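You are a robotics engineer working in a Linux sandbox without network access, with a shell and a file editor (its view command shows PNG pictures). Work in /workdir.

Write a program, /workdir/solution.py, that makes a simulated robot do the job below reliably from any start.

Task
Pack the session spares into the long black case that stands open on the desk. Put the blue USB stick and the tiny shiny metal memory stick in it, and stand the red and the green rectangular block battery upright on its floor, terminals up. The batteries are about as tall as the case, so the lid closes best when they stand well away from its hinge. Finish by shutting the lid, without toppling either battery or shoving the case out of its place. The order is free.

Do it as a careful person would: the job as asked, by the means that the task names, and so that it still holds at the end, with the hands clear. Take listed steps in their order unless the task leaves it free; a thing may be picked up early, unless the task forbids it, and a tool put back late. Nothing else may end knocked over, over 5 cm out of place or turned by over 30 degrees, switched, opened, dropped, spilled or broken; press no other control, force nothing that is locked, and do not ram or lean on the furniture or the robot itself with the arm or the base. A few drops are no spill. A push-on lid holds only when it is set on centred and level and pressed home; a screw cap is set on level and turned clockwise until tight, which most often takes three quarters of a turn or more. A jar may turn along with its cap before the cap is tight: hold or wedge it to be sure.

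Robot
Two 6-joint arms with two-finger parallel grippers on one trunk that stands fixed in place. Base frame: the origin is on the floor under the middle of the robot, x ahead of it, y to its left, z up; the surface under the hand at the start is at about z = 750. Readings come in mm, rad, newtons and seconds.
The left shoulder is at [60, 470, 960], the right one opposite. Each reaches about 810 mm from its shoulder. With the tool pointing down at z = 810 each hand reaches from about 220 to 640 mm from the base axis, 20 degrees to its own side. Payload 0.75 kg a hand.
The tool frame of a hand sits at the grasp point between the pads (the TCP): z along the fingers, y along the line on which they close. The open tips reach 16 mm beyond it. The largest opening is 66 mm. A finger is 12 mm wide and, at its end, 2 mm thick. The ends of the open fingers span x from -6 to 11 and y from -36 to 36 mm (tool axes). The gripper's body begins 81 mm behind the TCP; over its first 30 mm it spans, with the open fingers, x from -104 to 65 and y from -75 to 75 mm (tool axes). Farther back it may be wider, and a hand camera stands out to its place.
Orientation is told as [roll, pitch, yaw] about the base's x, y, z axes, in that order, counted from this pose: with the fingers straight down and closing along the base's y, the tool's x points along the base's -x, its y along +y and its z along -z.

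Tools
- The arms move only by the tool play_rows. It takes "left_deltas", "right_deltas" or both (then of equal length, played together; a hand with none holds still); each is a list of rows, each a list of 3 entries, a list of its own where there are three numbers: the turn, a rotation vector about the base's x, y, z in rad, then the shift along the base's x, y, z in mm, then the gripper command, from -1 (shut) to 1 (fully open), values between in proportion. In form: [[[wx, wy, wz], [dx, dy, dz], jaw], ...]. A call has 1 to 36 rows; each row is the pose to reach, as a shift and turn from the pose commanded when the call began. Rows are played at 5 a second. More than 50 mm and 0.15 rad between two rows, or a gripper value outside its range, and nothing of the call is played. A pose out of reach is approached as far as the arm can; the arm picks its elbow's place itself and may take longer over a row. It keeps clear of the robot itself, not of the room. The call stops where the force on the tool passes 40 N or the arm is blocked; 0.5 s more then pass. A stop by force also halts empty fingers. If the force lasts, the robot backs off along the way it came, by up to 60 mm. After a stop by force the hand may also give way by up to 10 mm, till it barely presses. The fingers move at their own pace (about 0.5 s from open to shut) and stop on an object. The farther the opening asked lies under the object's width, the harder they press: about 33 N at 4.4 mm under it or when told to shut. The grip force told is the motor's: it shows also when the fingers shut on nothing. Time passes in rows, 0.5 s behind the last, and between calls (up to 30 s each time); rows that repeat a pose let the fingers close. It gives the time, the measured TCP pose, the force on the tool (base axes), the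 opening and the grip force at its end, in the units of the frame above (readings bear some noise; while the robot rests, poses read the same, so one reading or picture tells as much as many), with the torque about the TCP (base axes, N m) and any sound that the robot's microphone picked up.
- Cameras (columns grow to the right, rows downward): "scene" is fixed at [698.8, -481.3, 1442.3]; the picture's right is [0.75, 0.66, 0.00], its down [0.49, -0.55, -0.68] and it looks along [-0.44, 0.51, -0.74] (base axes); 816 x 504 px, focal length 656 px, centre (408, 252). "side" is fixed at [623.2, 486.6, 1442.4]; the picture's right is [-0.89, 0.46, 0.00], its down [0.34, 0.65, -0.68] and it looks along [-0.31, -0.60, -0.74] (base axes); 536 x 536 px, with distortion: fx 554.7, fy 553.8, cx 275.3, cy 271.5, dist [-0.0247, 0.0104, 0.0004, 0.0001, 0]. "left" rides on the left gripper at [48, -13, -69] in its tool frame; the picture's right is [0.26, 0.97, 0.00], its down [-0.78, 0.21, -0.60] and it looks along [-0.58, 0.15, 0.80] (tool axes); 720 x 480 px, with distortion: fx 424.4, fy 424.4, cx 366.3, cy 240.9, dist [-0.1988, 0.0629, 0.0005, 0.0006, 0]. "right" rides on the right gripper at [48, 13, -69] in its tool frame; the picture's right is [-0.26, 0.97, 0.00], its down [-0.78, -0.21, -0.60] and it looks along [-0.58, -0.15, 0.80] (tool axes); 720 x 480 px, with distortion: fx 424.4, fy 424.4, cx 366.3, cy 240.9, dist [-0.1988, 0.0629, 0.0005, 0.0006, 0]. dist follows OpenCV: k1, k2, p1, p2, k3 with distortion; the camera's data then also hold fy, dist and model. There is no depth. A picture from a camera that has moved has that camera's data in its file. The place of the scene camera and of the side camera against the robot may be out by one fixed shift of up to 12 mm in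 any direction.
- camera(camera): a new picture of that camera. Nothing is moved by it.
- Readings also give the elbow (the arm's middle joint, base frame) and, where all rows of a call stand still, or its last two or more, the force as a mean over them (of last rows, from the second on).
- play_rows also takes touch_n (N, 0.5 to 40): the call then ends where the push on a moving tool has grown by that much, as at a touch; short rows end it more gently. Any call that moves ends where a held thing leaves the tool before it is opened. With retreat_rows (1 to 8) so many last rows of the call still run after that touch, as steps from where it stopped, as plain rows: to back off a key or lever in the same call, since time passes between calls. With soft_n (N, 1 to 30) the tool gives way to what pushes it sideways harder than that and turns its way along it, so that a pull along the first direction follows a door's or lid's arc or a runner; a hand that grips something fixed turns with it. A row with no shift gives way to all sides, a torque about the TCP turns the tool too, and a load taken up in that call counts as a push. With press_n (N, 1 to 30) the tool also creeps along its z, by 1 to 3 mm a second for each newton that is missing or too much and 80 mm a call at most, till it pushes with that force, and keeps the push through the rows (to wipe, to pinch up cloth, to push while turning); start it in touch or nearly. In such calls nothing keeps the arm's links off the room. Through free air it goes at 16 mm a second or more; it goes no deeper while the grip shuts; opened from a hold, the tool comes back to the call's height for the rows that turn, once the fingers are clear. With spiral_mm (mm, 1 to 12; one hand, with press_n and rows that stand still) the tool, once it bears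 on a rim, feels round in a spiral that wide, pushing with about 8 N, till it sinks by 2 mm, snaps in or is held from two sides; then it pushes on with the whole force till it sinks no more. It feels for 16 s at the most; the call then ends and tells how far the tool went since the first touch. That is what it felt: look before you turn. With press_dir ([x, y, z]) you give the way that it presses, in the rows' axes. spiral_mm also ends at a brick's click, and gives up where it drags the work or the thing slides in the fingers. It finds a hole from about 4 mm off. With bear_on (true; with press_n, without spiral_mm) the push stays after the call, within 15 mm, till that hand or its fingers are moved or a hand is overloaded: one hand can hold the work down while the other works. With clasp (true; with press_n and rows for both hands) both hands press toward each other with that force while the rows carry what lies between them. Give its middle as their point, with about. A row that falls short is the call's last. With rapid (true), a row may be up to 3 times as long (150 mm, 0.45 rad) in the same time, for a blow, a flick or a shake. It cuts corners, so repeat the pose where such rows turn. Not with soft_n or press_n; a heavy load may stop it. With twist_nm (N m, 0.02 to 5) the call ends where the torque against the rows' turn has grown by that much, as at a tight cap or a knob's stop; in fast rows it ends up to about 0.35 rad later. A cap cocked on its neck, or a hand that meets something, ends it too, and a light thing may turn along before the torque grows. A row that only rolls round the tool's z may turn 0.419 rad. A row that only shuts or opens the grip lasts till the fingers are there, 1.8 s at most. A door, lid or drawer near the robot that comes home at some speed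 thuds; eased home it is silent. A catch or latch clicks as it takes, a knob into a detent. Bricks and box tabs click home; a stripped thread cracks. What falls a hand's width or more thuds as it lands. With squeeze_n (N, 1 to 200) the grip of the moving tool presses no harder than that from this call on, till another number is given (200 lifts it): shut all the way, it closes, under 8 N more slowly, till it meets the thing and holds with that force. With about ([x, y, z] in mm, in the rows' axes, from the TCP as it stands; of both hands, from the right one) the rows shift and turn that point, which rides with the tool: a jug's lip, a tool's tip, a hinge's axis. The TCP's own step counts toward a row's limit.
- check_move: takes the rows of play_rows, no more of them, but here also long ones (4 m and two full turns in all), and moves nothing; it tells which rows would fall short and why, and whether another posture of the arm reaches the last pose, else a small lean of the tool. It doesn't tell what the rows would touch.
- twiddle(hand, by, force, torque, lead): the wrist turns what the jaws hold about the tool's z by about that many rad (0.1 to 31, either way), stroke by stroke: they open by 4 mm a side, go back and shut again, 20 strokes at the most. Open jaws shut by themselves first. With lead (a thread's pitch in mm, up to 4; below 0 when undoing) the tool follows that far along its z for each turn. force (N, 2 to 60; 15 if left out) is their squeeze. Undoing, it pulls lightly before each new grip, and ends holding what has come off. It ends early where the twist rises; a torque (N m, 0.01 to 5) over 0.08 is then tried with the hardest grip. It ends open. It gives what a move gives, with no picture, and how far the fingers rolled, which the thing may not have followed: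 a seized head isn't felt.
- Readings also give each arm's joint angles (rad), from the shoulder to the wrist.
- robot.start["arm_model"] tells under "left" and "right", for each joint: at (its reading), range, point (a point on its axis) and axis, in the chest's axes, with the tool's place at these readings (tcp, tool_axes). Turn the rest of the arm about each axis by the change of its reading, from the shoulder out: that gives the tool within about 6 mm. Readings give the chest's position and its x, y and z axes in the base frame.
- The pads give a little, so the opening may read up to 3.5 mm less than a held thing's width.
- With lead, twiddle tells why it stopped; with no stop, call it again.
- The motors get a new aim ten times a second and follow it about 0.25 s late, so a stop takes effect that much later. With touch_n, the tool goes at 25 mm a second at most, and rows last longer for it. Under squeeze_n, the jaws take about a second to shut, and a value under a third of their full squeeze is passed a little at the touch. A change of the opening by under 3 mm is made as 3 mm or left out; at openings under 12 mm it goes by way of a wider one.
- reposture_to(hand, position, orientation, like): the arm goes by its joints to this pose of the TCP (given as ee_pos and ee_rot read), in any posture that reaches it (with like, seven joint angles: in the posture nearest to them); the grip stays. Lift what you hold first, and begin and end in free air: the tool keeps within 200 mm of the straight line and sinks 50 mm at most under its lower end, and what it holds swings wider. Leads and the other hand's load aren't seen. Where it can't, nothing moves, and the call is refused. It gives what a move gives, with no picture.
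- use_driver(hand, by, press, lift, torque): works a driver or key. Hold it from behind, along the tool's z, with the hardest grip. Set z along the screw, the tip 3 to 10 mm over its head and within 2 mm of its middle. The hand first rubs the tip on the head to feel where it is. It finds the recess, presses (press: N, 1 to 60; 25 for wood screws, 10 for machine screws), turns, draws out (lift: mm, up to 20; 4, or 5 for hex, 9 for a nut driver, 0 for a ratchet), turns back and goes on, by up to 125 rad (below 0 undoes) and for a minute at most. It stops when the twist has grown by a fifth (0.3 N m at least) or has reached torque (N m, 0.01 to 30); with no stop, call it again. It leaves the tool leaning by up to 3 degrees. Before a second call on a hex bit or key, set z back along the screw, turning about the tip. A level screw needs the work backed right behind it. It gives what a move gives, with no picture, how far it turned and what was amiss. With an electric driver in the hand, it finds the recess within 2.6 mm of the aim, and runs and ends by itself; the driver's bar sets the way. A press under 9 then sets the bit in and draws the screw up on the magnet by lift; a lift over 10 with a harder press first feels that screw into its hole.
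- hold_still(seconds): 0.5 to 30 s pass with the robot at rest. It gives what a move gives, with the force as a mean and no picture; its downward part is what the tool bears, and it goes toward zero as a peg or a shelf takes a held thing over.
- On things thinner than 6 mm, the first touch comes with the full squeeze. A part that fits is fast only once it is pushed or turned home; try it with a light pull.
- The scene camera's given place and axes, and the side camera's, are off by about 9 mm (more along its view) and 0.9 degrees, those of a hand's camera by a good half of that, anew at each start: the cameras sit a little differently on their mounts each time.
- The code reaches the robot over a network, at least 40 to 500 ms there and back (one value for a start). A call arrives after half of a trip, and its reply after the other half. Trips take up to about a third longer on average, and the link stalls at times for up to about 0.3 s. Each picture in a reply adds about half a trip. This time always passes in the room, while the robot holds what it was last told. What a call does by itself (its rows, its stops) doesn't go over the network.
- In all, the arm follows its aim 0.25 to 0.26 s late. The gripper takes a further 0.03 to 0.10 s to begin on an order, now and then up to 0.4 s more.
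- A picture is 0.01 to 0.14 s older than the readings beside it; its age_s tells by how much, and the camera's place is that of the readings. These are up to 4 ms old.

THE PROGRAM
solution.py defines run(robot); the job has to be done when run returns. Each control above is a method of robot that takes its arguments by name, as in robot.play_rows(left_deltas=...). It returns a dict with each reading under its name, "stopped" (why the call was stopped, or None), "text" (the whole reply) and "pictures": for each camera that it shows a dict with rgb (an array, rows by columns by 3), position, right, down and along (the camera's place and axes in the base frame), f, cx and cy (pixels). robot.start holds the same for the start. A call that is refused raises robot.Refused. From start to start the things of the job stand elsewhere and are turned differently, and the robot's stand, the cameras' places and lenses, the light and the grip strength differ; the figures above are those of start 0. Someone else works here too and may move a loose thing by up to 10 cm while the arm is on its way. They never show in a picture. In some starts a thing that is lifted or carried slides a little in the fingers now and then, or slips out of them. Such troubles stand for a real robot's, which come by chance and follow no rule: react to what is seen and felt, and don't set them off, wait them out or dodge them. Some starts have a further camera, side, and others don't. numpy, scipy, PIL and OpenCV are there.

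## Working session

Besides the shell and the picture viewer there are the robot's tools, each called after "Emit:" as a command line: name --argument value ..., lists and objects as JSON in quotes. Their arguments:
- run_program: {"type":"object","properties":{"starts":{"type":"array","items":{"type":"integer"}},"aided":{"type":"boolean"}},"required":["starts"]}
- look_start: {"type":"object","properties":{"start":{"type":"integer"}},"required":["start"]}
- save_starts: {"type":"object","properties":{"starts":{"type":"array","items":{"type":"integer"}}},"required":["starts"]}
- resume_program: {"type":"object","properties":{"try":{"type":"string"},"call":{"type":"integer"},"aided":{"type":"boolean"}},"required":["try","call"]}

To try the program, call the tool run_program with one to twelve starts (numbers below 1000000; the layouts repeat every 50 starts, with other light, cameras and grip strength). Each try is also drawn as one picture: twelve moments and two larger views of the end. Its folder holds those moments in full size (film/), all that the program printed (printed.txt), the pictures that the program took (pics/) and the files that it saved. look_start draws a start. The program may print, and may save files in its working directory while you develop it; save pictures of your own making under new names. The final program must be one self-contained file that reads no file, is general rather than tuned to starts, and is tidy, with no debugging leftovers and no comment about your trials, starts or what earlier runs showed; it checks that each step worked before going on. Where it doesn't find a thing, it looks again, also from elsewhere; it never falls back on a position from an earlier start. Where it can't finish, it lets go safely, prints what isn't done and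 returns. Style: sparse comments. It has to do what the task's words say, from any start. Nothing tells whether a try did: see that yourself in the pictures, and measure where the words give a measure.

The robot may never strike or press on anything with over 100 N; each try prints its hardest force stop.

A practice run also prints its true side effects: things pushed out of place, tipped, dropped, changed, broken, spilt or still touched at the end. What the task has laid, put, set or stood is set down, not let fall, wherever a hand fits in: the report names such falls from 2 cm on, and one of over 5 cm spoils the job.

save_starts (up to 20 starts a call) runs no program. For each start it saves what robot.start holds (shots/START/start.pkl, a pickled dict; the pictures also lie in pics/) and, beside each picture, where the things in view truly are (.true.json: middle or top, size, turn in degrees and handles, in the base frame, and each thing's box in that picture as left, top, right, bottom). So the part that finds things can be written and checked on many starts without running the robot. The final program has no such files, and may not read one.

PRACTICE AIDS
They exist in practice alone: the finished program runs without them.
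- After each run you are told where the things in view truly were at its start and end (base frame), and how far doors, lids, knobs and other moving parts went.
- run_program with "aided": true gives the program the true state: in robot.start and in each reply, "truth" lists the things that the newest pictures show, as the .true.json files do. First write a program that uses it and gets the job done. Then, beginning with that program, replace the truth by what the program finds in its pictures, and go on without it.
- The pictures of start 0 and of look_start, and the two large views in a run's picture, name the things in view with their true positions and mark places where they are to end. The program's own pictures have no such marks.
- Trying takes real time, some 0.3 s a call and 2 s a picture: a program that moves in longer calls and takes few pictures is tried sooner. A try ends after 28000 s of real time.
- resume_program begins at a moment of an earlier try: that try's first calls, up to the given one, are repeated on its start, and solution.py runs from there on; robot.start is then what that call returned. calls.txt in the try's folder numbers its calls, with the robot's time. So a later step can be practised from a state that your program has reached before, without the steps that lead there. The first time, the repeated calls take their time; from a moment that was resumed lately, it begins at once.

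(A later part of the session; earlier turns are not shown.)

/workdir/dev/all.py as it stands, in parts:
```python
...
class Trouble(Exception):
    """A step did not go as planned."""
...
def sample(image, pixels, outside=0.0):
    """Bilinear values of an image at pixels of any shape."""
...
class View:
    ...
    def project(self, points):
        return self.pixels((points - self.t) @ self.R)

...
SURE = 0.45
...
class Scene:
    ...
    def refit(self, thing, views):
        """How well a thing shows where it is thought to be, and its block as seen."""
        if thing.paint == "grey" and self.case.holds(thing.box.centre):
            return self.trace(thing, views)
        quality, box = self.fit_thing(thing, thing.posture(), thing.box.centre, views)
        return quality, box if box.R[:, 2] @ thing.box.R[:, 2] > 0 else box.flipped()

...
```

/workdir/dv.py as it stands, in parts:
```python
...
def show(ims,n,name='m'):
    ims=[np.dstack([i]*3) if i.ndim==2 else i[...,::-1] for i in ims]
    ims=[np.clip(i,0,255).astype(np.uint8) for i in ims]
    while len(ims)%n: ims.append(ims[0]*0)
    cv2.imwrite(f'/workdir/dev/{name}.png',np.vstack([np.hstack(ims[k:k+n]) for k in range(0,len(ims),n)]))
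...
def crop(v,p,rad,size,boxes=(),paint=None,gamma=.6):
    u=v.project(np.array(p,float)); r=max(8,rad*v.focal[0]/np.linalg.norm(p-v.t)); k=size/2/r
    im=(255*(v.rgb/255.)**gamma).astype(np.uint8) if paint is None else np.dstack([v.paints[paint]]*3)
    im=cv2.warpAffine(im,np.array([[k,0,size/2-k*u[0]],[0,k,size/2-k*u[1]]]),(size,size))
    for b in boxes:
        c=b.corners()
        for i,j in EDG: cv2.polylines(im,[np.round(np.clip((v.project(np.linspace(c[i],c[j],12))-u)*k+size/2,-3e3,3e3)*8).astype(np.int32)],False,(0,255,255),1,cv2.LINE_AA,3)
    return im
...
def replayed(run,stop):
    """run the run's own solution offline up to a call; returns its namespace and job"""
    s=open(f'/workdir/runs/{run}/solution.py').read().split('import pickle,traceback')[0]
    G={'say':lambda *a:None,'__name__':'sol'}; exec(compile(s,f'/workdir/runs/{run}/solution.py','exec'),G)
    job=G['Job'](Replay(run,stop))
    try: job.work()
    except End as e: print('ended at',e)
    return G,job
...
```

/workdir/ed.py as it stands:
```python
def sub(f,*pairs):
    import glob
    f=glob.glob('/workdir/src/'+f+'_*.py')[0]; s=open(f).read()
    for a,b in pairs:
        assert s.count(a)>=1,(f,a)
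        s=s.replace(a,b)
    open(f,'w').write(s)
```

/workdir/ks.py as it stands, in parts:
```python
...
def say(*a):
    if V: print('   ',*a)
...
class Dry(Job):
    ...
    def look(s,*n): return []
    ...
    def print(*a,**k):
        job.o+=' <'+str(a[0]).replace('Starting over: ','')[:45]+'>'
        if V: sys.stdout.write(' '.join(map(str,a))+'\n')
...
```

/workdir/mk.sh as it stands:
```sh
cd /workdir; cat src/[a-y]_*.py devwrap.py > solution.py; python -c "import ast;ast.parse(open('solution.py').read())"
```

```bash
cd /workdir && python - <<'E'
from ed import sub
sub('f',('''        quality, box = self.scene.refit(thing, self.look(arm.name))
        say("confirm", thing.name, quality, box and box.centre - thing.box.centre)
        if quality > 0.7 * SURE and np.linalg.norm(box.centre - thing.box.centre) < (within if quality > SURE else 4):
            return box
        if thing.tries < 3 or quality > SURE:
            raise Trouble(f"{thing.name} is not where it was")
        return thing.box
''','''        """A thing's block as the hand's camera sees it; a faint sight only tells that it is still there."""
        quality, box = self.scene.refit(thing, self.look(arm.name))
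        shift = np.linalg.norm(box.centre - thing.box.centre) if box else np.inf
        say("confirm", thing.name, quality, shift)
        if quality > SURE and shift < within:
            return box
        if quality <= SURE and (quality > 0.45 * SURE and shift < 7 or thing.tries > 2):
            return thing.box
        raise Trouble(f"{thing.name} is not where it was")
'''))
E
sh mk.sh; cat ks.py | head -80
```

```text
"""kinematic dry run of the job on truth layouts: ks.py mode layouts"""
exec(open('dv.py').read())
import copy,traceback
np.set_printoptions(precision=0,suppress=True,linewidth=200,sign=' ')
mode=sys.argv[1]; V=len(sys.argv)>3
def say(*a):
    if V: print('   ',*a)
class FakeRig(Rig):
    def __init__(s,real):
        s.arms=real.arms; s.fixed=[]; s.q={a.name:s.rest(a) for a in s.arms.values()}; s.g={n:66 for n in HANDS}; s.reading={n+'_contact_force':0 for n in HANDS}; s.rows=0; s.job=None
        for a in s.arms.values(): a.opening=66
    def joints(s,arm): return s.q[arm.name]
    def gap(s,arm): return s.g[arm.name]
    def push(s,arm): return 9
    def move(s,paths,step=25,touching=False):
        for a,p in paths.items():
            p=np.atleast_2d(p); assert np.isfinite(p).all(),'nan path'
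            s.rows+=len(resample(a,np.vstack([s.q[a.name],p]),step,.11))+3; s.q[a.name]=p[-1]
            if a.opening: s.g[a.name]=a.opening
    def settle(s,*a): pass
    def grip(s,arm,o,rows=3): arm.opening=o; s.g[arm.name]=o or s.width
class Dry(Job):
    def __init__(s,sc):
        s.rig=sc.rig=FakeRig(sc.rig); s.scene=sc; s.arms=list(s.rig.arms.values()); s.grasp=s.lid_holder=None; s.shut=False; s.o=''
    def look(s,*n): return []
    def explore(s):
        s.rig.move({a:s.rig.rest(a) for a in s.arms})
    def check_case(s): pass
    def confirm(s,th,*a): return th.box
    def find_terminals(s,th):
        for box in (th.box,th.box.flipped()):
            if not vantage(s.scene,box.centre+box.R[:,2]*box.half[2],unit(box.R[:,2]+UP)): s.o+='(blind)'
    def inspect(s):
        for t in s.scene.things:
            if t.packed and t.standing: s.look_at([t.box.centre+10*UP],unit(UP+[-.2,0,0]))
        s.rig.clicked=True
    def pick(s,g,t):
        s.rig.width=g.width; _p=s.plan
        def plan(*a):
            r=_p(*a)
            if r: s.rig.width=r[1].width
            return r
        s.plan=plan
        try: Job.pick(s,g,t)
        finally: del s.plan
        g=s.grasp; R,p=g.arm.chain(g.path[-1])[:2]
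        s.o+='|%s%s%s%s%.1f t%2.0f h%2.0f'%(g.thing.name[4],g.arm.name[0],'L' if s.lid_holder else ' ','!' if s.scene.caution<1 else ' ',g.cost,np.degrees(np.arccos(-R[2,2])),(p+R@[4,0,16])[2]-750)
    def put(s,t):
        th=s.grasp.thing; Job.put(s,t); s.o+=' %3.0f,%3.0f%s'%(*s.scene.case.local(th.box.centre)[:2],'~' if th.toppled() else '')
def free_spot(sc,th,rng,near,rad):
    for _ in range(999):
        a=rng.uniform(0,6.3); c=near+rad*np.sqrt(rng.uniform(.1,1))*np.array([np.cos(a),np.sin(a),0]); b=Box(c,th.size,th.box.R)
        P=np.float32(b.surface(5).T); loc=sc.case.local(c)
        if -66<loc[0]<180 and min(x.distance(P).min() for x in [sc.case.body()]+[t.box for t in sc.things if t is not th])>15 and sc.clutter_distance(P).min()>15: return b
a=sys.argv[2]
for l in (range(*map(int,a.split(':'))) if ':' in a else map(int,a.split(','))):
    sc=true_scene(l); t0=time.time(); rng=np.random.default_rng(l); o=''
    if mode=='moved':
        for th in sc.things: th.box=free_spot(sc,th,rng,th.box.centre,100)
    if mode in('lying','lyingin','stickin'):
        for th,c in zip(sc.things[2:],([0,-55,759.5],[6,-10,757.5])): th.box=Box(sc.case.point(c),th.size,yawed(np.pi/2)); th.packed=True
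        for th in sc.things[:1]:
            R=yawed(rng.uniform(0,6.3))@th.postures[1]; c=th.box.centre*[1,1,0]+[0,0,759]
            if mode=='lyingin': c=sc.case.point([rng.uniform(-15,15),rng.uniform(40,70),764])
            th.box=Box(c,th.size,R)
    if mode!='plain': o=' '.join('%.0f,%.0f'%tuple(sc.case.local(t.box.centre)[:2]) for t in sc.things if not t.packed)
    sc.battery_side=1; job=Dry(sc)
    def print(*a,**k):
        job.o+=' <'+str(a[0]).replace('Starting over: ','')[:45]+'>'
        if V: sys.stdout.write(' '.join(map(str,a))+'\n')
    if V: say=lambda *a:sys.stdout.write('   '+' '.join(map(str,a))+'\n')
    try: job.work()
    except Exception: job.o+=traceback.format_exc()
    sys.stdout.write('%2d %s %s %.0fs %.0fs\n'%(l,o,job.o,job.rig.rows/5,time.time()-t0)); sys.stdout.flush()
```

Emit:
run_program --starts '[81,52,64,79,78,89,68,70]' --aided true

```text
start 81: the program ran to its end; ended at 382 s after 158 calls; force stops 0; side effects: none; picture: runs/021_start81/film.png
truly, at the start (base frame, mm): usb stick middle [380.0, -82.0, 754.0], turned 178.0 degrees; memory stick middle [334.0, -219.0, 752.0], turned -40.0 degrees; block battery middle [279.0, 204.0, 774.0], turned -72.0 degrees; block battery middle [449.0, 219.0, 774.0], turned -133.0 degrees; microphone case lid middle [355.0, 50.0, 848.0], turned to 115.0 degrees (shut 0.0, open 115.0); microphone case middle [280.0, 50.0, 776.0], turned -90.0 degrees; percussion shaker middle [515.0, 235.0, 805.0], turned -90.0 degrees; yellow patch lead middle [580.0, -114.0, 769.0]; red patch lead middle [588.0, -37.0, 769.0]; touch stylus middle [490.0, 100.0, 754.0], turned -85.0 degrees; green patch lead middle [599.0, -216.0, 771.0]; cassette middle [505.0, 340.0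, 755.0], turned -96.0 degrees; screen cleaning pad middle [585.0, 120.0, 764.0], turned -98.0 degrees; headphone lead middle [624.0, -302.0, 786.0]; rechargeable battery middle [600.0, 289.0, 761.0], turned 0.0 degrees; headphone level knob middle [740.0, -173.0, 882.0], turned to 0.0 degrees (shut 0.0, open 270.0)
truly, at the end (base frame, mm): microphone case lid middle [281.0, 44.0, 806.0], turned to 1.0 degrees (shut 0.0, open 115.0); microfibre cloth middle [371.0, -499.0, 753.0], its own corners [[205.0, -329.0, 753.0], [203.0, -653.0, 754.0], [526.0, -661.0, 753.0], [528.0, -338.0, 755.0]], 100% lying open; cassette middle [505.0, 340.0, 755.0], turned -96.0 degrees; percussion shaker middle [515.0, 235.0, 805.0], turned -90.0 degrees; cassette middle [520.0, 470.0, 755.0], turned -86.0 degrees; mug middle [525.0, 620.0, 797.0], turned 50.0 degrees; battery tray middle [600.0, 320.0, 758.0], turned -90.0 degrees; headphone lead middle [624.0, -302.0, 786.0]; rechargeable battery middle [600.0, 289.0, 761.0], turned 0.0 degrees; headphones middle [640.0, -500.0, 787.0], turned -90.0 degrees; tape rewind key middle [622.0, 514.0, 795.0], slid to -0.0 (shut 0.0, open 4.0); green patch lead middle [599.0, -216.0, 771.0]; microphone case middle [283.0, 44.0, 776.0], turned -91.0 degrees; touch stylus middle [490.0, 100.0, 754.0], turned -85.0 degrees; yellow patch lead middle [580.0, -114.0, 769.0]; cassette lid middle [691.0, 470.0, 803.0], turned to -0.0 degrees (shut 0.0, open 100.0)
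truly, parts that move: microphone case lid turns from 0 (shut) to 115 (open) degrees: 115 at the start, 0.8 to 115 on the way, 1 at the end; headphone level knob turns from 0 (shut) to 270 (open) degrees: 0 at the start, 0 to 0 on the way, 0 at the end; tape stop key slides from 0 (shut) to 4 (open) mm: -0 at the start, -0 to -0 on the way, -0 at the end; tape play key slides from 0 (shut) to 4 (open) mm: -0 at the start, -0 to -0 on the way, -0 at the end; tape rewind key slides from 0 (shut) to 4 (open) mm: -0 at the start, -0 to -0 on the way, -0 at the end; cassette lid turns from 0 (shut) to 100 (open) degrees: -0 at the start, -0 to -0 on the way, -0 at the end
Starting over: the memory stick was not found

start 52: the program ran to its end; ended at 348 s after 128 calls; force stops 0; side effects: none; picture: runs/021_start52/film.png
truly, at the start (base frame, mm): usb stick middle [403.0, -369.0, 754.0], turned 1.0 degrees; microphone case inside top [430.0, -50.0, 755.0], turned -90.0 degrees; memory stick middle [525.0, -114.0, 752.0], turned -121.0 degrees; block battery middle [463.0, 119.0, 774.0], turned 111.0 degrees; block battery middle [590.0, 90.0, 774.0], turned 30.0 degrees; microphone case lid middle [505.0, -50.0, 848.0], turned to 115.0 degrees (shut 0.0, open 115.0); microphone case middle [430.0, -50.0, 776.0], turned -90.0 degrees; percussion shaker middle [665.0, 135.0, 805.0], turned -90.0 degrees; touch stylus middle [640.0, 0.0, 754.0], turned -85.0 degrees; cassette middle [655.0, 240.0, 755.0], turned -96.0 degrees
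truly, at the end (base frame, mm): microphone case lid middle [430.0, -52.0, 806.0], turned to 1.1 degrees (shut 0.0, open 115.0); microfibre cloth middle [521.0, -599.0, 753.0], its own corners [[355.0, -429.0, 753.0], [353.0, -753.0, 754.0], [676.0, -761.0, 753.0], [678.0, -438.0, 755.0]], 100% lying open; microphone case middle [432.0, -52.0, 776.0], turned -90.0 degrees; cassette middle [670.0, 370.0, 755.0], turned -86.0 degrees; mug middle [675.0, 520.0, 797.0], turned 50.0 degrees; cassette middle [655.0, 240.0, 755.0], turned -96.0 degrees
truly, parts that move: microphone case lid turns from 0 (shut) to 115 (open) degrees: 115 at the start, 1 to 115 on the way, 1.1 at the end; tape stop key slides from 0 (shut) to 4 (open) mm: -0 at the start, -0 to -0 on the way, -0 at the end

start 64: the program ran to its end; ended at 329 s after 129 calls; force stops 0; side effects: none; picture: runs/021_start64/film.png
truly, at the start (base frame, mm): usb stick middle [328.0, -167.0, 754.0], turned 93.0 degrees; microphone case inside top [380.0, 0.0, 755.0], turned -90.0 degrees; memory stick middle [555.0, -306.0, 752.0], turned 111.0 degrees; block battery middle [315.0, 158.0, 774.0], turned -170.0 degrees; block battery middle [468.0, 144.0, 774.0], turned -65.0 degrees; microphone case lid middle [455.0, 0.0, 848.0], turned to 115.0 degrees (shut 0.0, open 115.0); microphone case middle [380.0, 0.0, 776.0], turned -90.0 degrees; percussion shaker middle [615.0, 185.0, 805.0], turned -90.0 degrees; touch stylus middle [590.0, 49.0, 754.0], turned -85.0 degrees; cassette middle [605.0, 290.0, 755.0], turned -96.0 degrees; screen cleaning pad middle [685.0, 70.0, 764.0], turned -98.0 degrees
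truly, at the end (base frame, mm): microphone case lid middle [379.0, 1.0, 806.0], turned to 1.1 degrees (shut 0.0, open 115.0); microfibre cloth middle [470.0, -549.0, 753.0], its own corners [[305.0, -380.0, 753.0], [303.0, -703.0, 754.0], [626.0, -711.0, 753.0], [628.0, -388.0, 755.0]], 100% lying open; cassette middle [605.0, 290.0, 755.0], turned -96.0 degrees; cassette middle [620.0, 420.0, 755.0], turned -86.0 degrees; mug middle [625.0, 570.0, 797.0], turned 50.0 degrees; percussion shaker middle [615.0, 185.0, 805.0], turned -90.0 degrees; microphone case middle [381.0, 1.0, 776.0], turned -90.0 degrees; rechargeable battery middle [700.0, 268.0, 761.0], turned 0.0 degrees; battery tray middle [700.0, 270.0, 758.0], turned -90.0 degrees
truly, parts that move: microphone case lid turns from 0 (shut) to 115 (open) degrees: 115 at the start, 1 to 115 on the way, 1.1 at the end; tape stop key slides from 0 (shut) to 4 (open) mm: -0 at the start, -0 to -0 on the way, -0 at the end; tape play key slides from 0 (shut) to 4 (open) mm: -0 at the start, -0 to -0 on the way, -0 at the end

start 79: the program ran to its end; ended at 331 s after 138 calls; force stops 0; side effects: none; picture: runs/021_start79/film.png
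truly, at the start (base frame, mm): usb stick middle [564.0, -133.0, 754.0], turned -80.0 degrees; microphone case inside top [430.0, 0.0, 755.0], turned -90.0 degrees; memory stick middle [451.0, -291.0, 752.0], turned 64.0 degrees; block battery middle [457.0, 177.0, 774.0], turned -86.0 degrees; block battery middle [567.0, 132.0, 774.0], turned 130.0 degrees; microphone case lid middle [505.0, 0.0, 848.0], turned to 115.0 degrees (shut 0.0, open 115.0); microphone case middle [430.0, 0.0, 776.0], turned -90.0 degrees; percussion shaker middle [665.0, 185.0, 805.0], turned -90.0 degrees; touch stylus middle [640.0, 49.0, 754.0], turned -85.0 degrees; cassette middle [655.0, 290.0, 755.0], turned -96.0 degrees
truly, at the end (base frame, mm): microphone case lid middle [428.0, 0.0, 806.0], turned to 1.1 degrees (shut 0.0, open 115.0); microfibre cloth middle [520.0, -549.0, 753.0], its own corners [[355.0, -380.0, 753.0], [353.0, -703.0, 754.0], [676.0, -711.0, 753.0], [678.0, -388.0, 755.0]], 100% lying open; cassette middle [655.0, 290.0, 755.0], turned -96.0 degrees; cassette middle [670.0, 420.0, 755.0], turned -86.0 degrees; percussion shaker middle [665.0, 185.0, 805.0], turned -90.0 degrees; mug middle [675.0, 570.0, 797.0], turned 50.0 degrees; microphone case middle [430.0, 0.0, 776.0], turned -90.0 degrees
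truly, parts that move: microphone case lid turns from 0 (shut) to 115 (open) degrees: 115 at the start, 1 to 115 on the way, 1.1 at the end
Starting over: the memory stick is not where it was

start 78: the program ran to its end; ended at 289 s after 114 calls; force stops 0; side effects: none; picture: runs/021_start78/film.png
truly, at the start (base frame, mm): usb stick middle [446.0, -205.0, 754.0], turned 100.0 degrees; microphone case inside top [380.0, 0.0, 755.0], turned -90.0 degrees; memory stick middle [411.0, -270.0, 752.0], turned 88.0 degrees; block battery middle [335.0, 244.0, 774.0], turned -111.0 degrees; block battery middle [416.0, 175.0, 774.0], turned 84.0 degrees; microphone case lid middle [455.0, 0.0, 848.0], turned to 115.0 degrees (shut 0.0, open 115.0); microphone case middle [380.0, 0.0, 776.0], turned -90.0 degrees; percussion shaker middle [615.0, 185.0, 805.0], turned -90.0 degrees; touch stylus middle [590.0, 50.0, 754.0], turned -85.0 degrees; cassette middle [605.0, 290.0, 755.0], turned -96.0 degrees
truly, at the end (base frame, mm): microphone case lid middle [379.0, 0.0, 806.0], turned to 1.0 degrees (shut 0.0, open 115.0); microfibre cloth middle [471.0, -549.0, 753.0], its own corners [[305.0, -379.0, 753.0], [303.0, -703.0, 754.0], [626.0, -711.0, 753.0], [628.0, -388.0, 755.0]], 100% lying open; cassette middle [605.0, 290.0, 755.0], turned -96.0 degrees; cassette middle [620.0, 420.0, 755.0], turned -86.0 degrees; percussion shaker middle [615.0, 185.0, 805.0], turned -90.0 degrees; mug middle [625.0, 570.0, 797.0], turned 50.0 degrees; microphone case middle [381.0, 0.0, 776.0], turned -90.0 degrees; tape stop key middle [722.0, 376.0, 795.0], slid to -0.0 (shut 0.0, open 4.0); rechargeable battery middle [700.0, 301.0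, 761.0], turned 0.0 degrees; tape play key middle [722.0, 420.0, 795.0], slid to -0.0 (shut 0.0, open 4.0); green patch lead middle [699.0, -266.0, 771.0]; headphone lead middle [724.0, -352.0, 786.0]; rechargeable battery middle [700.0, 269.0, 761.0], turned 0.0 degrees; tape rewind key middle [722.0, 464.0, 795.0], slid to -0.0 (shut 0.0, open 4.0)
truly, parts that move: microphone case lid turns from 0 (shut) to 115 (open) degrees: 115 at the start, 0.9 to 115 on the way, 1 at the end; tape stop key slides from 0 (shut) to 4 (open) mm: -0 at the start, -0 to -0 on the way, -0 at the end; tape play key slides from 0 (shut) to 4 (open) mm: -0 at the start, -0 to -0 on the way, -0 at the end; tape rewind key slides from 0 (shut) to 4 (open) mm: -0 at the start, -0 to -0 on the way, -0 at the end

start 89: the program ran to its end; ended at 263 s after 114 calls; force stops 0; side effects: none; picture: runs/021_start89/film.png
truly, at the start (base frame, mm): usb stick middle [500.0, -316.0, 754.0], turned 60.0 degrees; microphone case inside top [430.0, 0.0, 755.0], turned -90.0 degrees; memory stick middle [456.0, -157.0, 752.0], turned -9.0 degrees; block battery middle [466.0, 160.0, 774.0], turned 61.0 degrees; block battery middle [488.0, 217.0, 774.0], turned -171.0 degrees; microphone case lid middle [505.0, 0.0, 848.0], turned to 115.0 degrees (shut 0.0, open 115.0); microphone case middle [430.0, 0.0, 776.0], turned -90.0 degrees; percussion shaker middle [665.0, 185.0, 805.0], turned -90.0 degrees; touch stylus middle [640.0, 50.0, 754.0], turned -85.0 degrees
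truly, at the end (base frame, mm): microphone case lid middle [427.0, -3.0, 806.0], turned to 1.1 degrees (shut 0.0, open 115.0); microfibre cloth middle [521.0, -549.0, 753.0], its own corners [[355.0, -379.0, 753.0], [353.0, -703.0, 754.0], [676.0, -711.0, 753.0], [678.0, -388.0, 755.0]], 100% lying open; cassette middle [655.0, 290.0, 755.0], turned -96.0 degrees; cassette middle [670.0, 420.0, 755.0], turned -86.0 degrees; percussion shaker middle [665.0, 185.0, 805.0], turned -90.0 degrees; mug middle [675.0, 570.0, 797.0], turned 50.0 degrees; microphone case middle [429.0, -3.0, 776.0], turned -90.0 degrees
truly, parts that move: microphone case lid turns from 0 (shut) to 115 (open) degrees: 115 at the start, 1.1 to 115 on the way, 1.1 at the end

start 68: the program ran to its end; ended at 323 s after 132 calls; force stops 0; side effects: none; picture: runs/021_start68/film.png
truly, at the start (base frame, mm): usb stick middle [599.0, -126.0, 754.0], turned -164.0 degrees; microphone case inside top [480.0, 0.0, 755.0], turned -90.0 degrees; memory stick middle [580.0, -188.0, 752.0], turned -103.0 degrees; block battery middle [414.0, 223.0, 774.0], turned 68.0 degrees; block battery middle [531.0, 183.0, 774.0], turned -81.0 degrees; microphone case lid middle [555.0, 0.0, 848.0], turned to 115.0 degrees (shut 0.0, open 115.0); microfibre cloth middle [570.0, -549.0, 753.0], its own corners [[405.0, -380.0, 753.0], [403.0, -703.0, 754.0], [726.0, -711.0, 753.0], [728.0, -388.0, 755.0]], 100% lying open; tab key middle [544.0, -929.0, 760.0], slid to -0.0 (shut 0.0, open 2.0); accent key middle [562.0, -925.0, 761.0], slid to -0.0 (shut 0.0, open 2.0); microphone case middle [480.0, 0.0, 776.0], turned -90.0 degrees; escape key middle [581.0, -929.0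, 761.0], slid to -0.0 (shut 0.0, open 2.0); f one key middle [581.0, -953.0, 761.0], slid to -0.0 (shut 0.0, open 2.0); space key middle [487.0, -1041.0, 758.0], slid to -0.0 (shut 0.0, open 2.0); five key middle [561.0, -1018.0, 761.0], slid to -0.0 (shut 0.0, open 2.0)
truly, at the end (base frame, mm): microphone case lid middle [479.0, -4.0, 806.0], turned to 1.1 degrees (shut 0.0, open 115.0); microfibre cloth middle [570.0, -549.0, 753.0], its own corners [[405.0, -380.0, 753.0], [403.0, -703.0, 754.0], [726.0, -711.0, 753.0], [728.0, -388.0, 755.0]], 100% lying open; cassette middle [705.0, 290.0, 755.0], turned -96.0 degrees
truly, parts that move: microphone case lid turns from 0 (shut) to 115 (open) degrees: 115 at the start, 1 to 115 on the way, 1.1 at the end; tab key slides from 0 (shut) to 2 (open) mm: -0 at the start, -0 to -0 on the way, -0 at the end; accent key slides from 0 (shut) to 2 (open) mm: -0 at the start, -0 to -0 on the way, -0 at the end; escape key slides from 0 (shut) to 2 (open) mm: -0 at the start, -0 to -0 on the way, -0 at the end; f one key slides from 0 (shut) to 2 (open) mm: -0 at the start, -0 to -0 on the way, -0 at the end; space key slides from 0 (shut) to 2 (open) mm: -0 at the start, -0 to -0 on the way, -0 at the end; five key slides from 0 (shut) to 2 (open) mm: -0 at the start, -0 to -0 on the way, -0 at the end; tape stop key slides from 0 (shut) to 4 (open) mm: -0 at the start, -0 to -0 on the way, -0 at the end

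start 70: the program ran to its end; ended at 264 s after 113 calls; force stops 0; side effects: none; picture: runs/021_start70/film.png
truly, at the start (base frame, mm): usb stick middle [449.0, -156.0, 754.0], turned 140.0 degrees; microphone case inside top [480.0, 0.0, 755.0], turned -90.0 degrees; memory stick middle [585.0, -313.0, 752.0], turned -69.0 degrees; block battery middle [486.0, 158.0, 774.0], turned -71.0 degrees; block battery middle [546.0, 230.0, 774.0], turned 108.0 degrees; microphone case lid middle [555.0, 0.0, 848.0], turned to 115.0 degrees (shut 0.0, open 115.0); microphone case middle [480.0, 0.0, 776.0], turned -90.0 degrees
truly, at the end (base frame, mm): microphone case lid middle [478.0, -3.0, 806.0], turned to 1.1 degrees (shut 0.0, open 115.0); microfibre cloth middle [571.0, -549.0, 753.0], its own corners [[405.0, -379.0, 753.0], [403.0, -703.0, 754.0], [726.0, -711.0, 753.0], [728.0, -388.0, 755.0]], 100% lying open
truly, parts that move: microphone case lid turns from 0 (shut) to 115 (open) degrees: 115 at the start, 1 to 115 on the way, 1.1 at the end; tape stop key slides from 0 (shut) to 4 (open) mm: -0 at the start, -0 to -0 on the way, -0 at the end
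```

```bash
cd /workdir && grep -v "     T " runs/021_start81/out.txt | cut -c1-200; for s in 020_start31 020_start35 020_start36 020_start37 020_start38 021_start81 021_start52 021_start64 021_start79 021_start78 021_start89 021_start68 021_start70; do echo $s $(grep -E "ajar|terminals|shows" runs/$s/out.txt | cut -c10-40 | tr '\n' ' '); done
```

```text
 17  19s case [278.   47.   -0.3 115. ] 16.79
 17  19s find the red battery ((0.67 [277. 202. 774.]) (0.25 [516.8 233.  763. ]))
 17  19s find the green battery ((0.75 [447.8 216.2 774. ]) (0.26 [457.2 219.8 759. ]))
 17  19s find the USB stick ((0.82 [383.  -85.8 754.5]) (0.82 [383.  -85.8 754.5]))
 17  19s find the memory stick ((0.54 [ 329.  -223.   752.5]) (0.52 [ 328.8 -222.8  752.5]))
 21  54s find the memory stick ((0.54 [ 329.2 -223.   752.5]) (0.54 [ 329.2 -222.8  752.5]))
 29  74s find the memory stick ((0.55 [ 329.2 -222.2  752.5]) (0.52 [ 328.8 -222.   752.5]))
 38  95s find the memory stick ((0.54 [ 329.2 -222.2  752.5]) (0.53 [ 329.2 -222.   752.5]))
 39 101s choose the USB stick True 1.00 ((9.17 7.03 right False) (7.03 2.83 right True))
 45 112s watch 0.00 10822
 50 129s confirm the USB stick 0.94 0.25
 53 133s confirm the USB stick 0.93 0.00
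 55 137s at grasp [ 0.4 -0.7 -1. ] 2.58 36.95
 56 139s gap 17.00 18.00
 66 170s watch 0.00 9872
 67 174s down [1.2 0.  1.5] (-0.50 -0.10 9.80) 2.20 16.80
 68 176s put [  6.  -60.1 759.5]
 70 183s choose the red battery True 1.00 ((1.66 1.05 left False))
 72 185s confirm the red battery 0.66 1.00
 75 189s confirm the red battery 0.75 1.12
 76 192s at grasp [ 0.1 -0.5 -0.6] 1.02 34.00
 77 194s gap 16.40 18.00
 82 204s watch 0.00 10802
 83 208s down [-2.2 -1.2  1.9] (2.00 -4.40 5.70) 0.56 16.40
 84 210s put [-18.1  20.  779. ]
 86 218s choose the green battery True 1.00 ((4.43 3.61 left False) (5.16 2.45 left True))
 88 225s confirm the green battery 0.89 1.35
 91 229s confirm the green battery 0.89 0.90
 93 233s at grasp [ 0.7  0.4 -0.1] 3.71 34.00
 94 235s gap 16.40 18.00
100 249s watch 0.00 10822
101 253s down [-1.2 -1.4  1.3] (1.30 -3.50 13.40) 0.89 16.40
102 256s put [-22.1  70.  779. ]
104 265s TROUBLE the memory stick was not found
121 286s shows [0 0 0 0 1 1 1 1 0 0 0 0 0 0 0 0 0 0 0 0 1 1 1 1]
121 286s watch 0.00 10822
121 286s case [280.3  43.3  -1.1 113.9] 14.50
121 286s find the memory stick ((0.55 [ 329.2 -222.2  752.5]) (0.55 [ 329.  -222.2  752.5]))
121 286s choose the memory stick True 1.00 ((3.57 1.06 right False))
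123 300s confirm the memory stick 0.54 0.00
126 308s confirm the memory stick 0.57 0.00
128 312s at grasp [-0.3 -0.8  1. ] 0.94 30.82
129 314s gap 10.70 12.00
135 323s watch 0.00 6929
136 327s down [-0.7 -0.2  0.6] (1.20 1.70 7.90) 2.32 10.70
137 330s put [  5.7 -20.  757.5]
141 342s terminals (1.00)
143 344s terminals (1.00)
147 354s watch 0.00 7252
152 374s ajar 2.26 (-8.00 9.00 17.10)
158 380s shows [0 0 0 0 0 0 0 0]
020_start31 terminals (0.94) terminals (1.00) ajar 2.36 (-8.20 9.90 16.60) shows [0 0 0 0 0 0 0 0]
020_start35 terminals (1.00) terminals (1.00) ajar 2.69 (-8.00 5.00 7.70) shows [0 0 0 0 0 0 0 0]
020_start36 terminals (1.00) terminals (1.00) ajar 2.16 (-8.90 -7.60 10.00) shows [0 0 0 0 0 0 0 0]
020_start37 terminals (1.00) terminals (1.00) ajar 2.53 (-11.40 -7.30 9.20) shows [0 0 0 0 0 0 0 0]
020_start38 terminals (0.95) terminals (1.00) ajar 2.51 (-11.50 5.50 8.30) shows [0 0 0 0 0 0 0 0]
021_start81 shows [0 0 0 0 1 1 1 1 0 0 0 0 terminals (1.00) terminals (1.00) ajar 2.26 (-8.00 9.00 17.10) shows [0 0 0 0 0 0 0 0]
021_start52 terminals (1.00) terminals (1.00) ajar 1.83 (-12.80 -7.90 11.70) shows [0 0 0 0 0 0 0 0]
021_start64 terminals (1.00) terminals (1.00) ajar 1.90 (-8.40 5.70 8.80) shows [0 0 0 0 0 0 0 0]
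021_start79 terminals (1.00) terminals (1.00) ajar 1.60 (-10.10 -6.60 9.70) shows [0 0 0 0 0 0 0 0]
021_start78 terminals (1.00) terminals (1.00) ajar 1.07 (-8.90 -9.80 12.40) shows [0 0 0 0 0 0 0 0]
021_start89 terminals (1.00) terminals (0.99) ajar 2.37 (-10.60 5.30 7.80) shows [0 0 0 0 0 0 0 0]
021_start68 terminals (1.00) terminals (0.95) ajar 3.21 (-12.10 7.90 9.90) shows [0 0 0 0 0 0 0 0]
021_start70 terminals (1.00) terminals (1.00) ajar 2.14 (-11.50 -8.00 8.60) shows [0 0 0 0 0 0 0 0]
```

```bash
cd /workdir && cat > t26.py <<'E'
exec(open('dv.py').read())
G,job=replayed('021_start81',125)
th=job.scene.things[3]
ims=[];ps=[]
for v in job.rig.calibration.views:
    u=v.project(th.box.centre)
    if 0<u[0]<v.rgb.shape[1] and 0<u[1]<v.rgb.shape[0] and hasattr(v,'depth') and sample(v.clear,u[None])[0]:
        print(v.name,np.linalg.norm(v.t-th.box.centre),job.scene.refit(th,[v])[0])
        ims.append(crop(v,th.box.centre,45,170,gamma=1)); ps.append(crop(v,th.box.centre,45,170,[],'grey'))
k=np.linspace(0,len(ims)-1,8).astype(int) if len(ims)>8 else range(len(ims))
show([ims[i] for i in k]+[ps[i] for i in k],len(k))
E
python t26.py; cat t20.py; grep -h "find the memory" runs/01[6-9]*/out.txt runs/02*/out.txt | awk '{print substr($0,33,100)}' | sort | head -30
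```

```text
Starting over: the memory stick was not found
ended at 125
right 357.3914039154432 0.45982365312001017
left 593.3157104557866 0.5243190833166717
right 300.05841901279985 0.5565681961796562
left 599.5258903284617 0.43516971237585583
right 312.2317428752392 0.2585039998328813
scene 915.4890154304848 0.7162233320429214
side 1113.5502290938346 0.6062667461314888
right 240.08255646793654 0.4894427304656085
right 251.11942351146388 0.48103978540668846
scene 915.4890154304848 0.7168751070467118
side 1113.5502290938346 0.6072210413171404
right 227.34036275640852 0.3677720681119063
scene 915.4890154304848 0.3789356647957748
side 1113.5502290938346 0.6139692699473538
scene 915.4890154304848 0.7164754269643334
side 1113.5502290938346 0.608566222336308
scene 915.4890154304848 0.7172815034508053
side 1113.5502290938346 0.6082344011917314
left 596.9127476777933 0.5106844621611005
right 295.3982084651906 0.530755338365697
right 311.64562986220903 0.3433277925819084
scene 915.4890154304848 0.7161657162464716
side 1113.5502290938346 0.6051383411636848
right 160.35307001056864 0.5373425362327965
exec(open('dv.py').read())
o=''
def say(*a):
    global o,F
    if a[0]=='find': F=a[2]
for k,(run,d) in enumerate(dataset('first','*_first')):
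    if k%2!=int(sys.argv[1]): continue
    sc=Scene(None); sc.case=d['case']; V=d['views']; T=named(d['layout']); o=run[:6].ljust(6); t0=time.time()
    off=sc.case.p[:2]-T['microphone case']['centre'][:2]
    for th,ts in zip(sc.things,(T['bats'],T['bats'],[T['usb stick']],[T['memory stick']])):
        b=sc.search(th,V)
        if not b: o+='| NONE %.2f'%F[0][0]; continue
        e=min(np.linalg.norm(b.centre[:2]-off-t['centre'][:2]) for t in ts)
        o+='| %.2f %.2f e%2.0f%s'%(F[0][0],F[1][0],e,'~' if b.R[2,2]<.5 else ' ')
    print(o,'%.0fs'%(time.time()-t0),flush=True)
((0.68 [507.5 -54.8 752.5]) (0.38 [646.2 -34.2 752.5]))
(0.34 [599.   10.  752.5]) (0.31 [591.8  90.2 752.5]))
(0.34 [599.   10.  752.5]) (0.31 [592.5  85.  752.5]))
(0.34 [599.   10.5 752.5]) (0.32 [592.5  84.  752.5]))
(0.34 [599.   11.5 752.5]) (0.32 [592.5  85.2 752.5]))
(0.34 [599.   11.5 752.5]) (0.32 [592.5  85.2 752.5]))
(0.35 [599.   10.  752.5]) (0.31 [594.8  61.  752.5]))
(0.35 [599.   10.8 752.5]) (0.32 [592.5  85.5 752.5]))
(0.35 [599.   10.8 752.5]) (0.32 [592.5  85.5 752.5]))
(0.35 [599.   11.2 752.5]) (0.32 [592.5  85.8 752.5]))
(0.35 [599.   11.2 752.5]) (0.32 [592.5  85.8 752.5]))
(0.36 [587.8 327.  752.5]) (0.35 [599.2  11.2 752.5]))
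(0.36 [587.8 327.  752.5]) (0.35 [599.2  11.2 752.5]))
(0.36 [599.   10.8 752.5]) (0.32 [592.5  84.8 752.5]))
(0.36 [599.   11.  752.5]) (0.33 [592.5  85.8 752.5]))
(0.36 [599.   11.5 752.5]) (0.33 [592.5  85.5 752.5]))
(0.37 [694.    5.2 752.5]) (0.36 [691.   40.  752.5]))
(0.37 [703.8 388.2 752.5]) (0.37 [693.5   5.2 752.5]))
(0.38 [693.8   4.8 752.5]) (0.37 [691.5  34.5 752.5]))
(0.38 [704.2 389.2 752.5]) (0.37 [693.2   6.8 752.5]))
(0.41 [355.1 -75.9 757.5]) (0.33 [596.   44.8 752.5]))
(0.42 [353.2 -79.9 757.5]) (0.34 [596.   45.5 752.5]))
(0.43 [353.2 -78.9 757.5]) (0.33 [602.8 393.5 752.5]))
(0.43 [355.1 -74.9 757.5]) (0.32 [596.   46.  752.5]))
(0.53 [506.5 -55.8 752.5]) (0.39 [646.  -33.5 752.5]))
(0.54 [ 329.  -223.   752.5]) (0.52 [ 328.8 -222.8  752.5]))
(0.54 [ 329.2 -222.2  752.5]) (0.53 [ 329.2 -222.   752.5]))
(0.54 [ 329.2 -223.   752.5]) (0.54 [ 329.2 -222.8  752.5]))
(0.55 [ 329.2 -222.2  752.5]) (0.52 [ 328.8 -222.   752.5]))
(0.55 [ 329.2 -222.2  752.5]) (0.55 [ 329.  -222.2  752.5]))
```

View /workdir/dev/m.png

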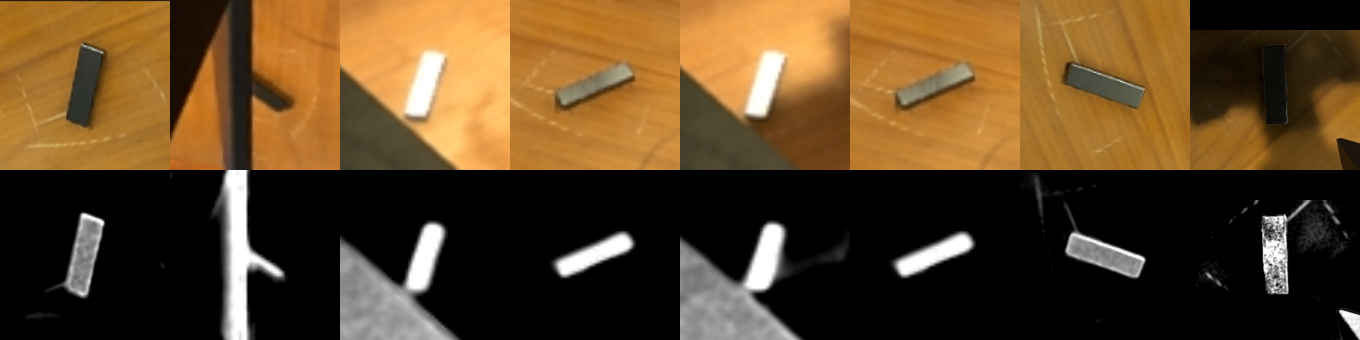

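```bash
cd /workdir && ls dev/ds | tr '\n' ' '; grep -l "dev/ds" *.py; cat $(grep -l "dev/ds" *.py | grep -v dv.py); cat t24.py; df -h . | tail -1; du -sh dev runs
```

```text
009_start27_first.pkl 009_start31_first.pkl 009_start36_first.pkl 009_start38_first.pkl 010_start0_first.pkl 012_start12_first.pkl 012_start1_first.pkl 012_start4_first.pkl 014_start3.pkl 014_start3_first.pkl 014_start7.pkl 014_start7_first.pkl 015_start10.pkl 015_start10_first.pkl 015_start11.pkl 015_start11_first.pkl 015_start13.pkl 015_start13_first.pkl 015_start14.pkl 015_start15.pkl 015_start15_first.pkl 015_start16.pkl 015_start16_first.pkl 015_start5.pkl 015_start5_first.pkl 015_start6.pkl 015_start6_first.pkl 015_start8.pkl 015_start8_first.pkl 015_start9.pkl 015_start9_first.pkl 016_start14_sv.pkl 016_start17_first.pkl 016_start18_first.pkl 016_start18_sv.pkl 016_start23_first.pkl 016_start23_sv.pkl 016_start2_sv.pkl 017_start14_first.pkl 017_start19_first.pkl 017_start20_first.pkl 017_start21_first.pkl 017_start22_first.pkl 017_start2_first.pkl 017_start2_term.pkl 018_start24_first.pkl 018_start24_term.pkl 018_start25_first.pkl 018_start25_term.pkl 018_start26_first.pkl 018_start26_term.pkl 018_start27_first.pkl 018_start27_term.pkl 018_start28_first.pkl 018_start28_term.pkl 019_start29_first.pkl 019_start29_term.pkl 019_start30_first.pkl 019_start30_term.pkl 019_start31_first.pkl 019_start31_term.pkl 019_start32_first.pkl 019_start32_term.pkl 019_start33_first.pkl 019_start33_term.pkl 019_start34_first.pkl 019_start34_term.pkl ds.py
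ds2.py
ds3.py
ds4.py
ds5.py
dv.py
exec(open('dv.py').read())
import copy
def lean(v): return {k:(copy.deepcopy(x) if k=='arm' else x) for k,x in v.__dict__.items() if k not in('paints','grain','bare','reading','sight')}
def plain(x):
    if isinstance(x,(list,tuple)): return [plain(y) for y in x]
    if isinstance(x,dict): return {k:plain(y) for k,y in x.items()}
    n=type(x).__name__
    if n=='View': return ('V',plain(lean(x)))
    if n in('Arm','Box','Case','Thing'): return (n,plain(x.__dict__))
    return x
for run in sys.argv[1:]:
    s=open(f'/workdir/runs/{run}/solution.py').read().split('import pickle,traceback')[0]
    G={'say':lambda *a:None,'__name__':'sol'}; exec(compile(s,'sol','exec'),G); J=G['Job']; rp=Replay(run); D=[]
    def tr(): return [x for _,_,x in rp.L[:rp.n+1] if x.get('truth')][-1]['truth']
    def watch(job,views):
        g=job.grasp
        D.append(plain(dict(kind='held' if g and g.arm.name==views[0].name else 'watch',n=rp.n,views=views,case=job.scene.case,thing=g and g.thing,load=g and g.load,pose=g and job.rig.pose(g.arm),truth=tr())))
    li=J.look_inside
    def look_inside(job):
        v=li(job); D.append(plain(dict(kind='inside',n=rp.n,views=v,case=job.scene.case,things=job.scene.things,truth=tr()))); return v
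    ft=G['Scene'].fit_thing
    def fit_thing(sc,thing,posture,spot,views):
        r=ft(sc,thing,posture,spot,views)
        if len(views)==1: D.append(plain(dict(kind='confirm',n=rp.n,views=views,case=sc.case,thing=thing,q=r[0],truth=tr())))
        return r
    J.watch=watch; J.look_inside=look_inside; G['Scene'].fit_thing=fit_thing
    try: J(rp).work()
    except End as e: print(run,'ended at',e,'of',len(rp.L))
    pickle.dump(D,open(f'dev/ds/{run}.pkl','wb')); print(run,len(D),flush=True)
"""collect the survey views of a run (all explores), by replaying"""
exec(open('dv.py').read())
def strip(o):
    n=type(o).__name__
    if n=='View': return ('V',{k:(bool(v) if k=='arm' else v) for k,v in o.__dict__.items() if k not in('paints','grain','bare','reading','grain_pose')})
    if n in('Case','Box'): return (n,dict(o.__dict__))
    if isinstance(o,list): return [strip(x) for x in o]
    return o
for run in sys.argv[2:]:
    s=open(f'/workdir/runs/{run}/solution.py').read().split('import pickle,traceback')[0]
    G={'say':lambda *a:None,'__name__':'sol'}; exec(compile(s,'s','exec'),G)
    rp=Replay(run,int(sys.argv[1])); job=G['Job'](rp); out=[]; f=G['Scene'].find_case
    def g(self,views):
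        f(self,views); T={}
        for n,kw,r in rp.L[:rp.n+1]:
            for t in r.get('truth') or []: T[t['name']]=t
        out.append(dict(kind='survey',n=rp.n,views=strip(list(views)),case=strip(self.case),truth=list(T.values())))
    G['Scene'].find_case=g
    try: job.work()
    except End as e: pass
    pickle.dump(out,open(f'/workdir/dev/ds/{run}_sv.pkl','wb')); print(run,len(out))
"""first surveys of runs with the current code, and the confirm views"""
exec(open('dv.py').read())
def say(*a): pass
def plain(x):
    if isinstance(x,(list,tuple)): return [plain(y) for y in x]
    if isinstance(x,dict): return {k:plain(y) for k,y in x.items()}
    n=type(x).__name__
    if n=='View': return ('V',plain({k:v for k,v in x.__dict__.items() if k not in('paints','grain','bare','reading','grain_pose')}))
    if n in('Arm','Box','Case','Thing'): return (n,plain(x.__dict__))
    return x
for run in sys.argv[1:]:
    f=f'dev/ds/{run}_first.pkl'
    if os.path.exists(f): continue
    rig=Rig(Replay(run)); sc=Scene(rig)
    try: V=rig.survey()
    except End as e: print(run,'end',e); continue
    for v in V: sc.mask_robot(v)
    sc.find_case(V)
    for v in V: sc.mask_case(v)
    pickle.dump([plain(dict(kind='first',views=V,case=sc.case,layout=int(run.split('start')[1])%50))],open(f,'wb'))
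"""all surveys of runs, replayed with their own code"""
exec(open('dv.py').read())
import copy
def plain(x):
    if isinstance(x,(list,tuple)): return [plain(y) for y in x]
    if isinstance(x,dict): return {k:plain(y) for k,y in x.items()}
    n=type(x).__name__
    if n=='View': return ('V',plain({k:(copy.deepcopy(v) if k=='arm' else v) for k,v in x.__dict__.items() if k not in('paints','grain','bare','reading','grain_pose')}))
    if n in('Arm','Box','Case','Thing'): return (n,plain(x.__dict__))
    return x
for run in sys.argv[1:]:
    s=open(f'/workdir/runs/{run}/solution.py').read().split('import pickle,traceback')[0]
    G={'say':lambda *a:None,'__name__':'sol','print':lambda *a:None}; exec(compile(s,'sol','exec'),G); rp=Replay(run); D=[]
    last=max(i for i,(n,kw,r) in enumerate(rp.L[:-8]) if n=='camera' and kw['camera']=='scene' and rp.L[i-1][0]=='camera' and rp.L[i-1][1]['camera']=='right'); rp.stop=last+3
    S=G['Scene']; _m=S.map_clutter
    def mc(sc,views):
        _m(sc,views)
        tr=[t for _,_,x in rp.L[:rp.n+1] for t in x.get('truth') or [] if t['name']=='microphone case']
        D.append(plain(dict(kind='again' if D else 'first',views=views,case=sc.case,layout=int(run.split('start')[1])%50,true=tr[-1] if tr else None)))
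    S.map_clutter=mc
    try: G['Job'](rp).work()
    except End as e: pass
    pickle.dump(D,open(f'dev/ds/{run}_first.pkl','wb')); print(run,len(D),flush=True)
"""all terminal checks of runs, replayed with their own code"""
exec(open('ds4.py').read().split('for run in')[0])
for run in sys.argv[1:]:
    s=open(f'/workdir/runs/{run}/solution.py').read().split('import pickle,traceback')[0]
    G={'say':lambda *a:None,'__name__':'sol','print':lambda *a:None}; exec(compile(s,'sol','exec'),G); rp=Replay(run); D=[]
    S=G['Scene']; _m=S.terminals
    def term(sc,thing,box,views,unseen):
        q=_m(sc,thing,box,views,unseen)
        if len(views)==1: D.append(plain(dict(kind='term',n=rp.n,views=views,case=sc.case,thing=thing,box=box,q=q,unseen=unseen)))
        return q
    S.terminals=term
    try: G['Job'](rp).work()
    except End as e: print('end',e)
    pickle.dump(D,open(f'dev/ds/{run}_term.pkl','wb')); print(run,len(D),flush=True)
exec(open('dv.py').read())
np.set_printoptions(precision=1,suppress=True,linewidth=200,sign=' ')
def say(*a):
    global Q
    Q=a[2]
k=0
for kind in('first','again'):
  for run,d in dataset(kind,'*_first'):
    k+=1
    if k%2!=int(sys.argv[1]): continue
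    V=d['views']; t=d.get('true') or named(d['layout'])['microphone case']; o='%-7s %s %3d'%(run[:6],kind[0],t['centre'][0]); t0=time.time()
    for W in ([V] if kind=='first' else [])+[V[2*(kind=='first'):],[v for v in V[2*(kind=='first'):] if v.name!='side']]:
        sc=Scene(None)
        try: sc.find_case(W); n=sc.case.numbers; o+=' |%5.1f%5.1f%5.1f q%2.0f'%(*(n[:2]-t['centre'][:2]),np.degrees(n[2])-t['yaw']-90,Q)
        except Trouble: o+=' | none q%2.0f'%Q
    print(o,'%.0fs'%(time.time()-t0),flush=True)
/dev/vda        252G  7.9G   74G  10% /
2.3G	dev
3.9G	runs
```

```bash
cd /workdir && export OMP_NUM_THREADS=1; (python ds4.py 020_start31 020_start35 020_start36 020_start37 020_start38 020_start39 021_start81 > dev/o0.txt 2>&1 &  python ds4.py 021_start52 021_start64 021_start79 021_start78 021_start89 021_start68 021_start70 > dev/o1.txt 2>&1; wait); cat dev/o0.txt dev/o1.txt
```

```text
020_start31 1
020_start35 1
020_start36 1
020_start37 1
020_start38 1
020_start39 3
021_start81 2
021_start52 1
021_start64 1
021_start79 2
021_start78 1
021_start89 1
021_start68 1
021_start70 1
```

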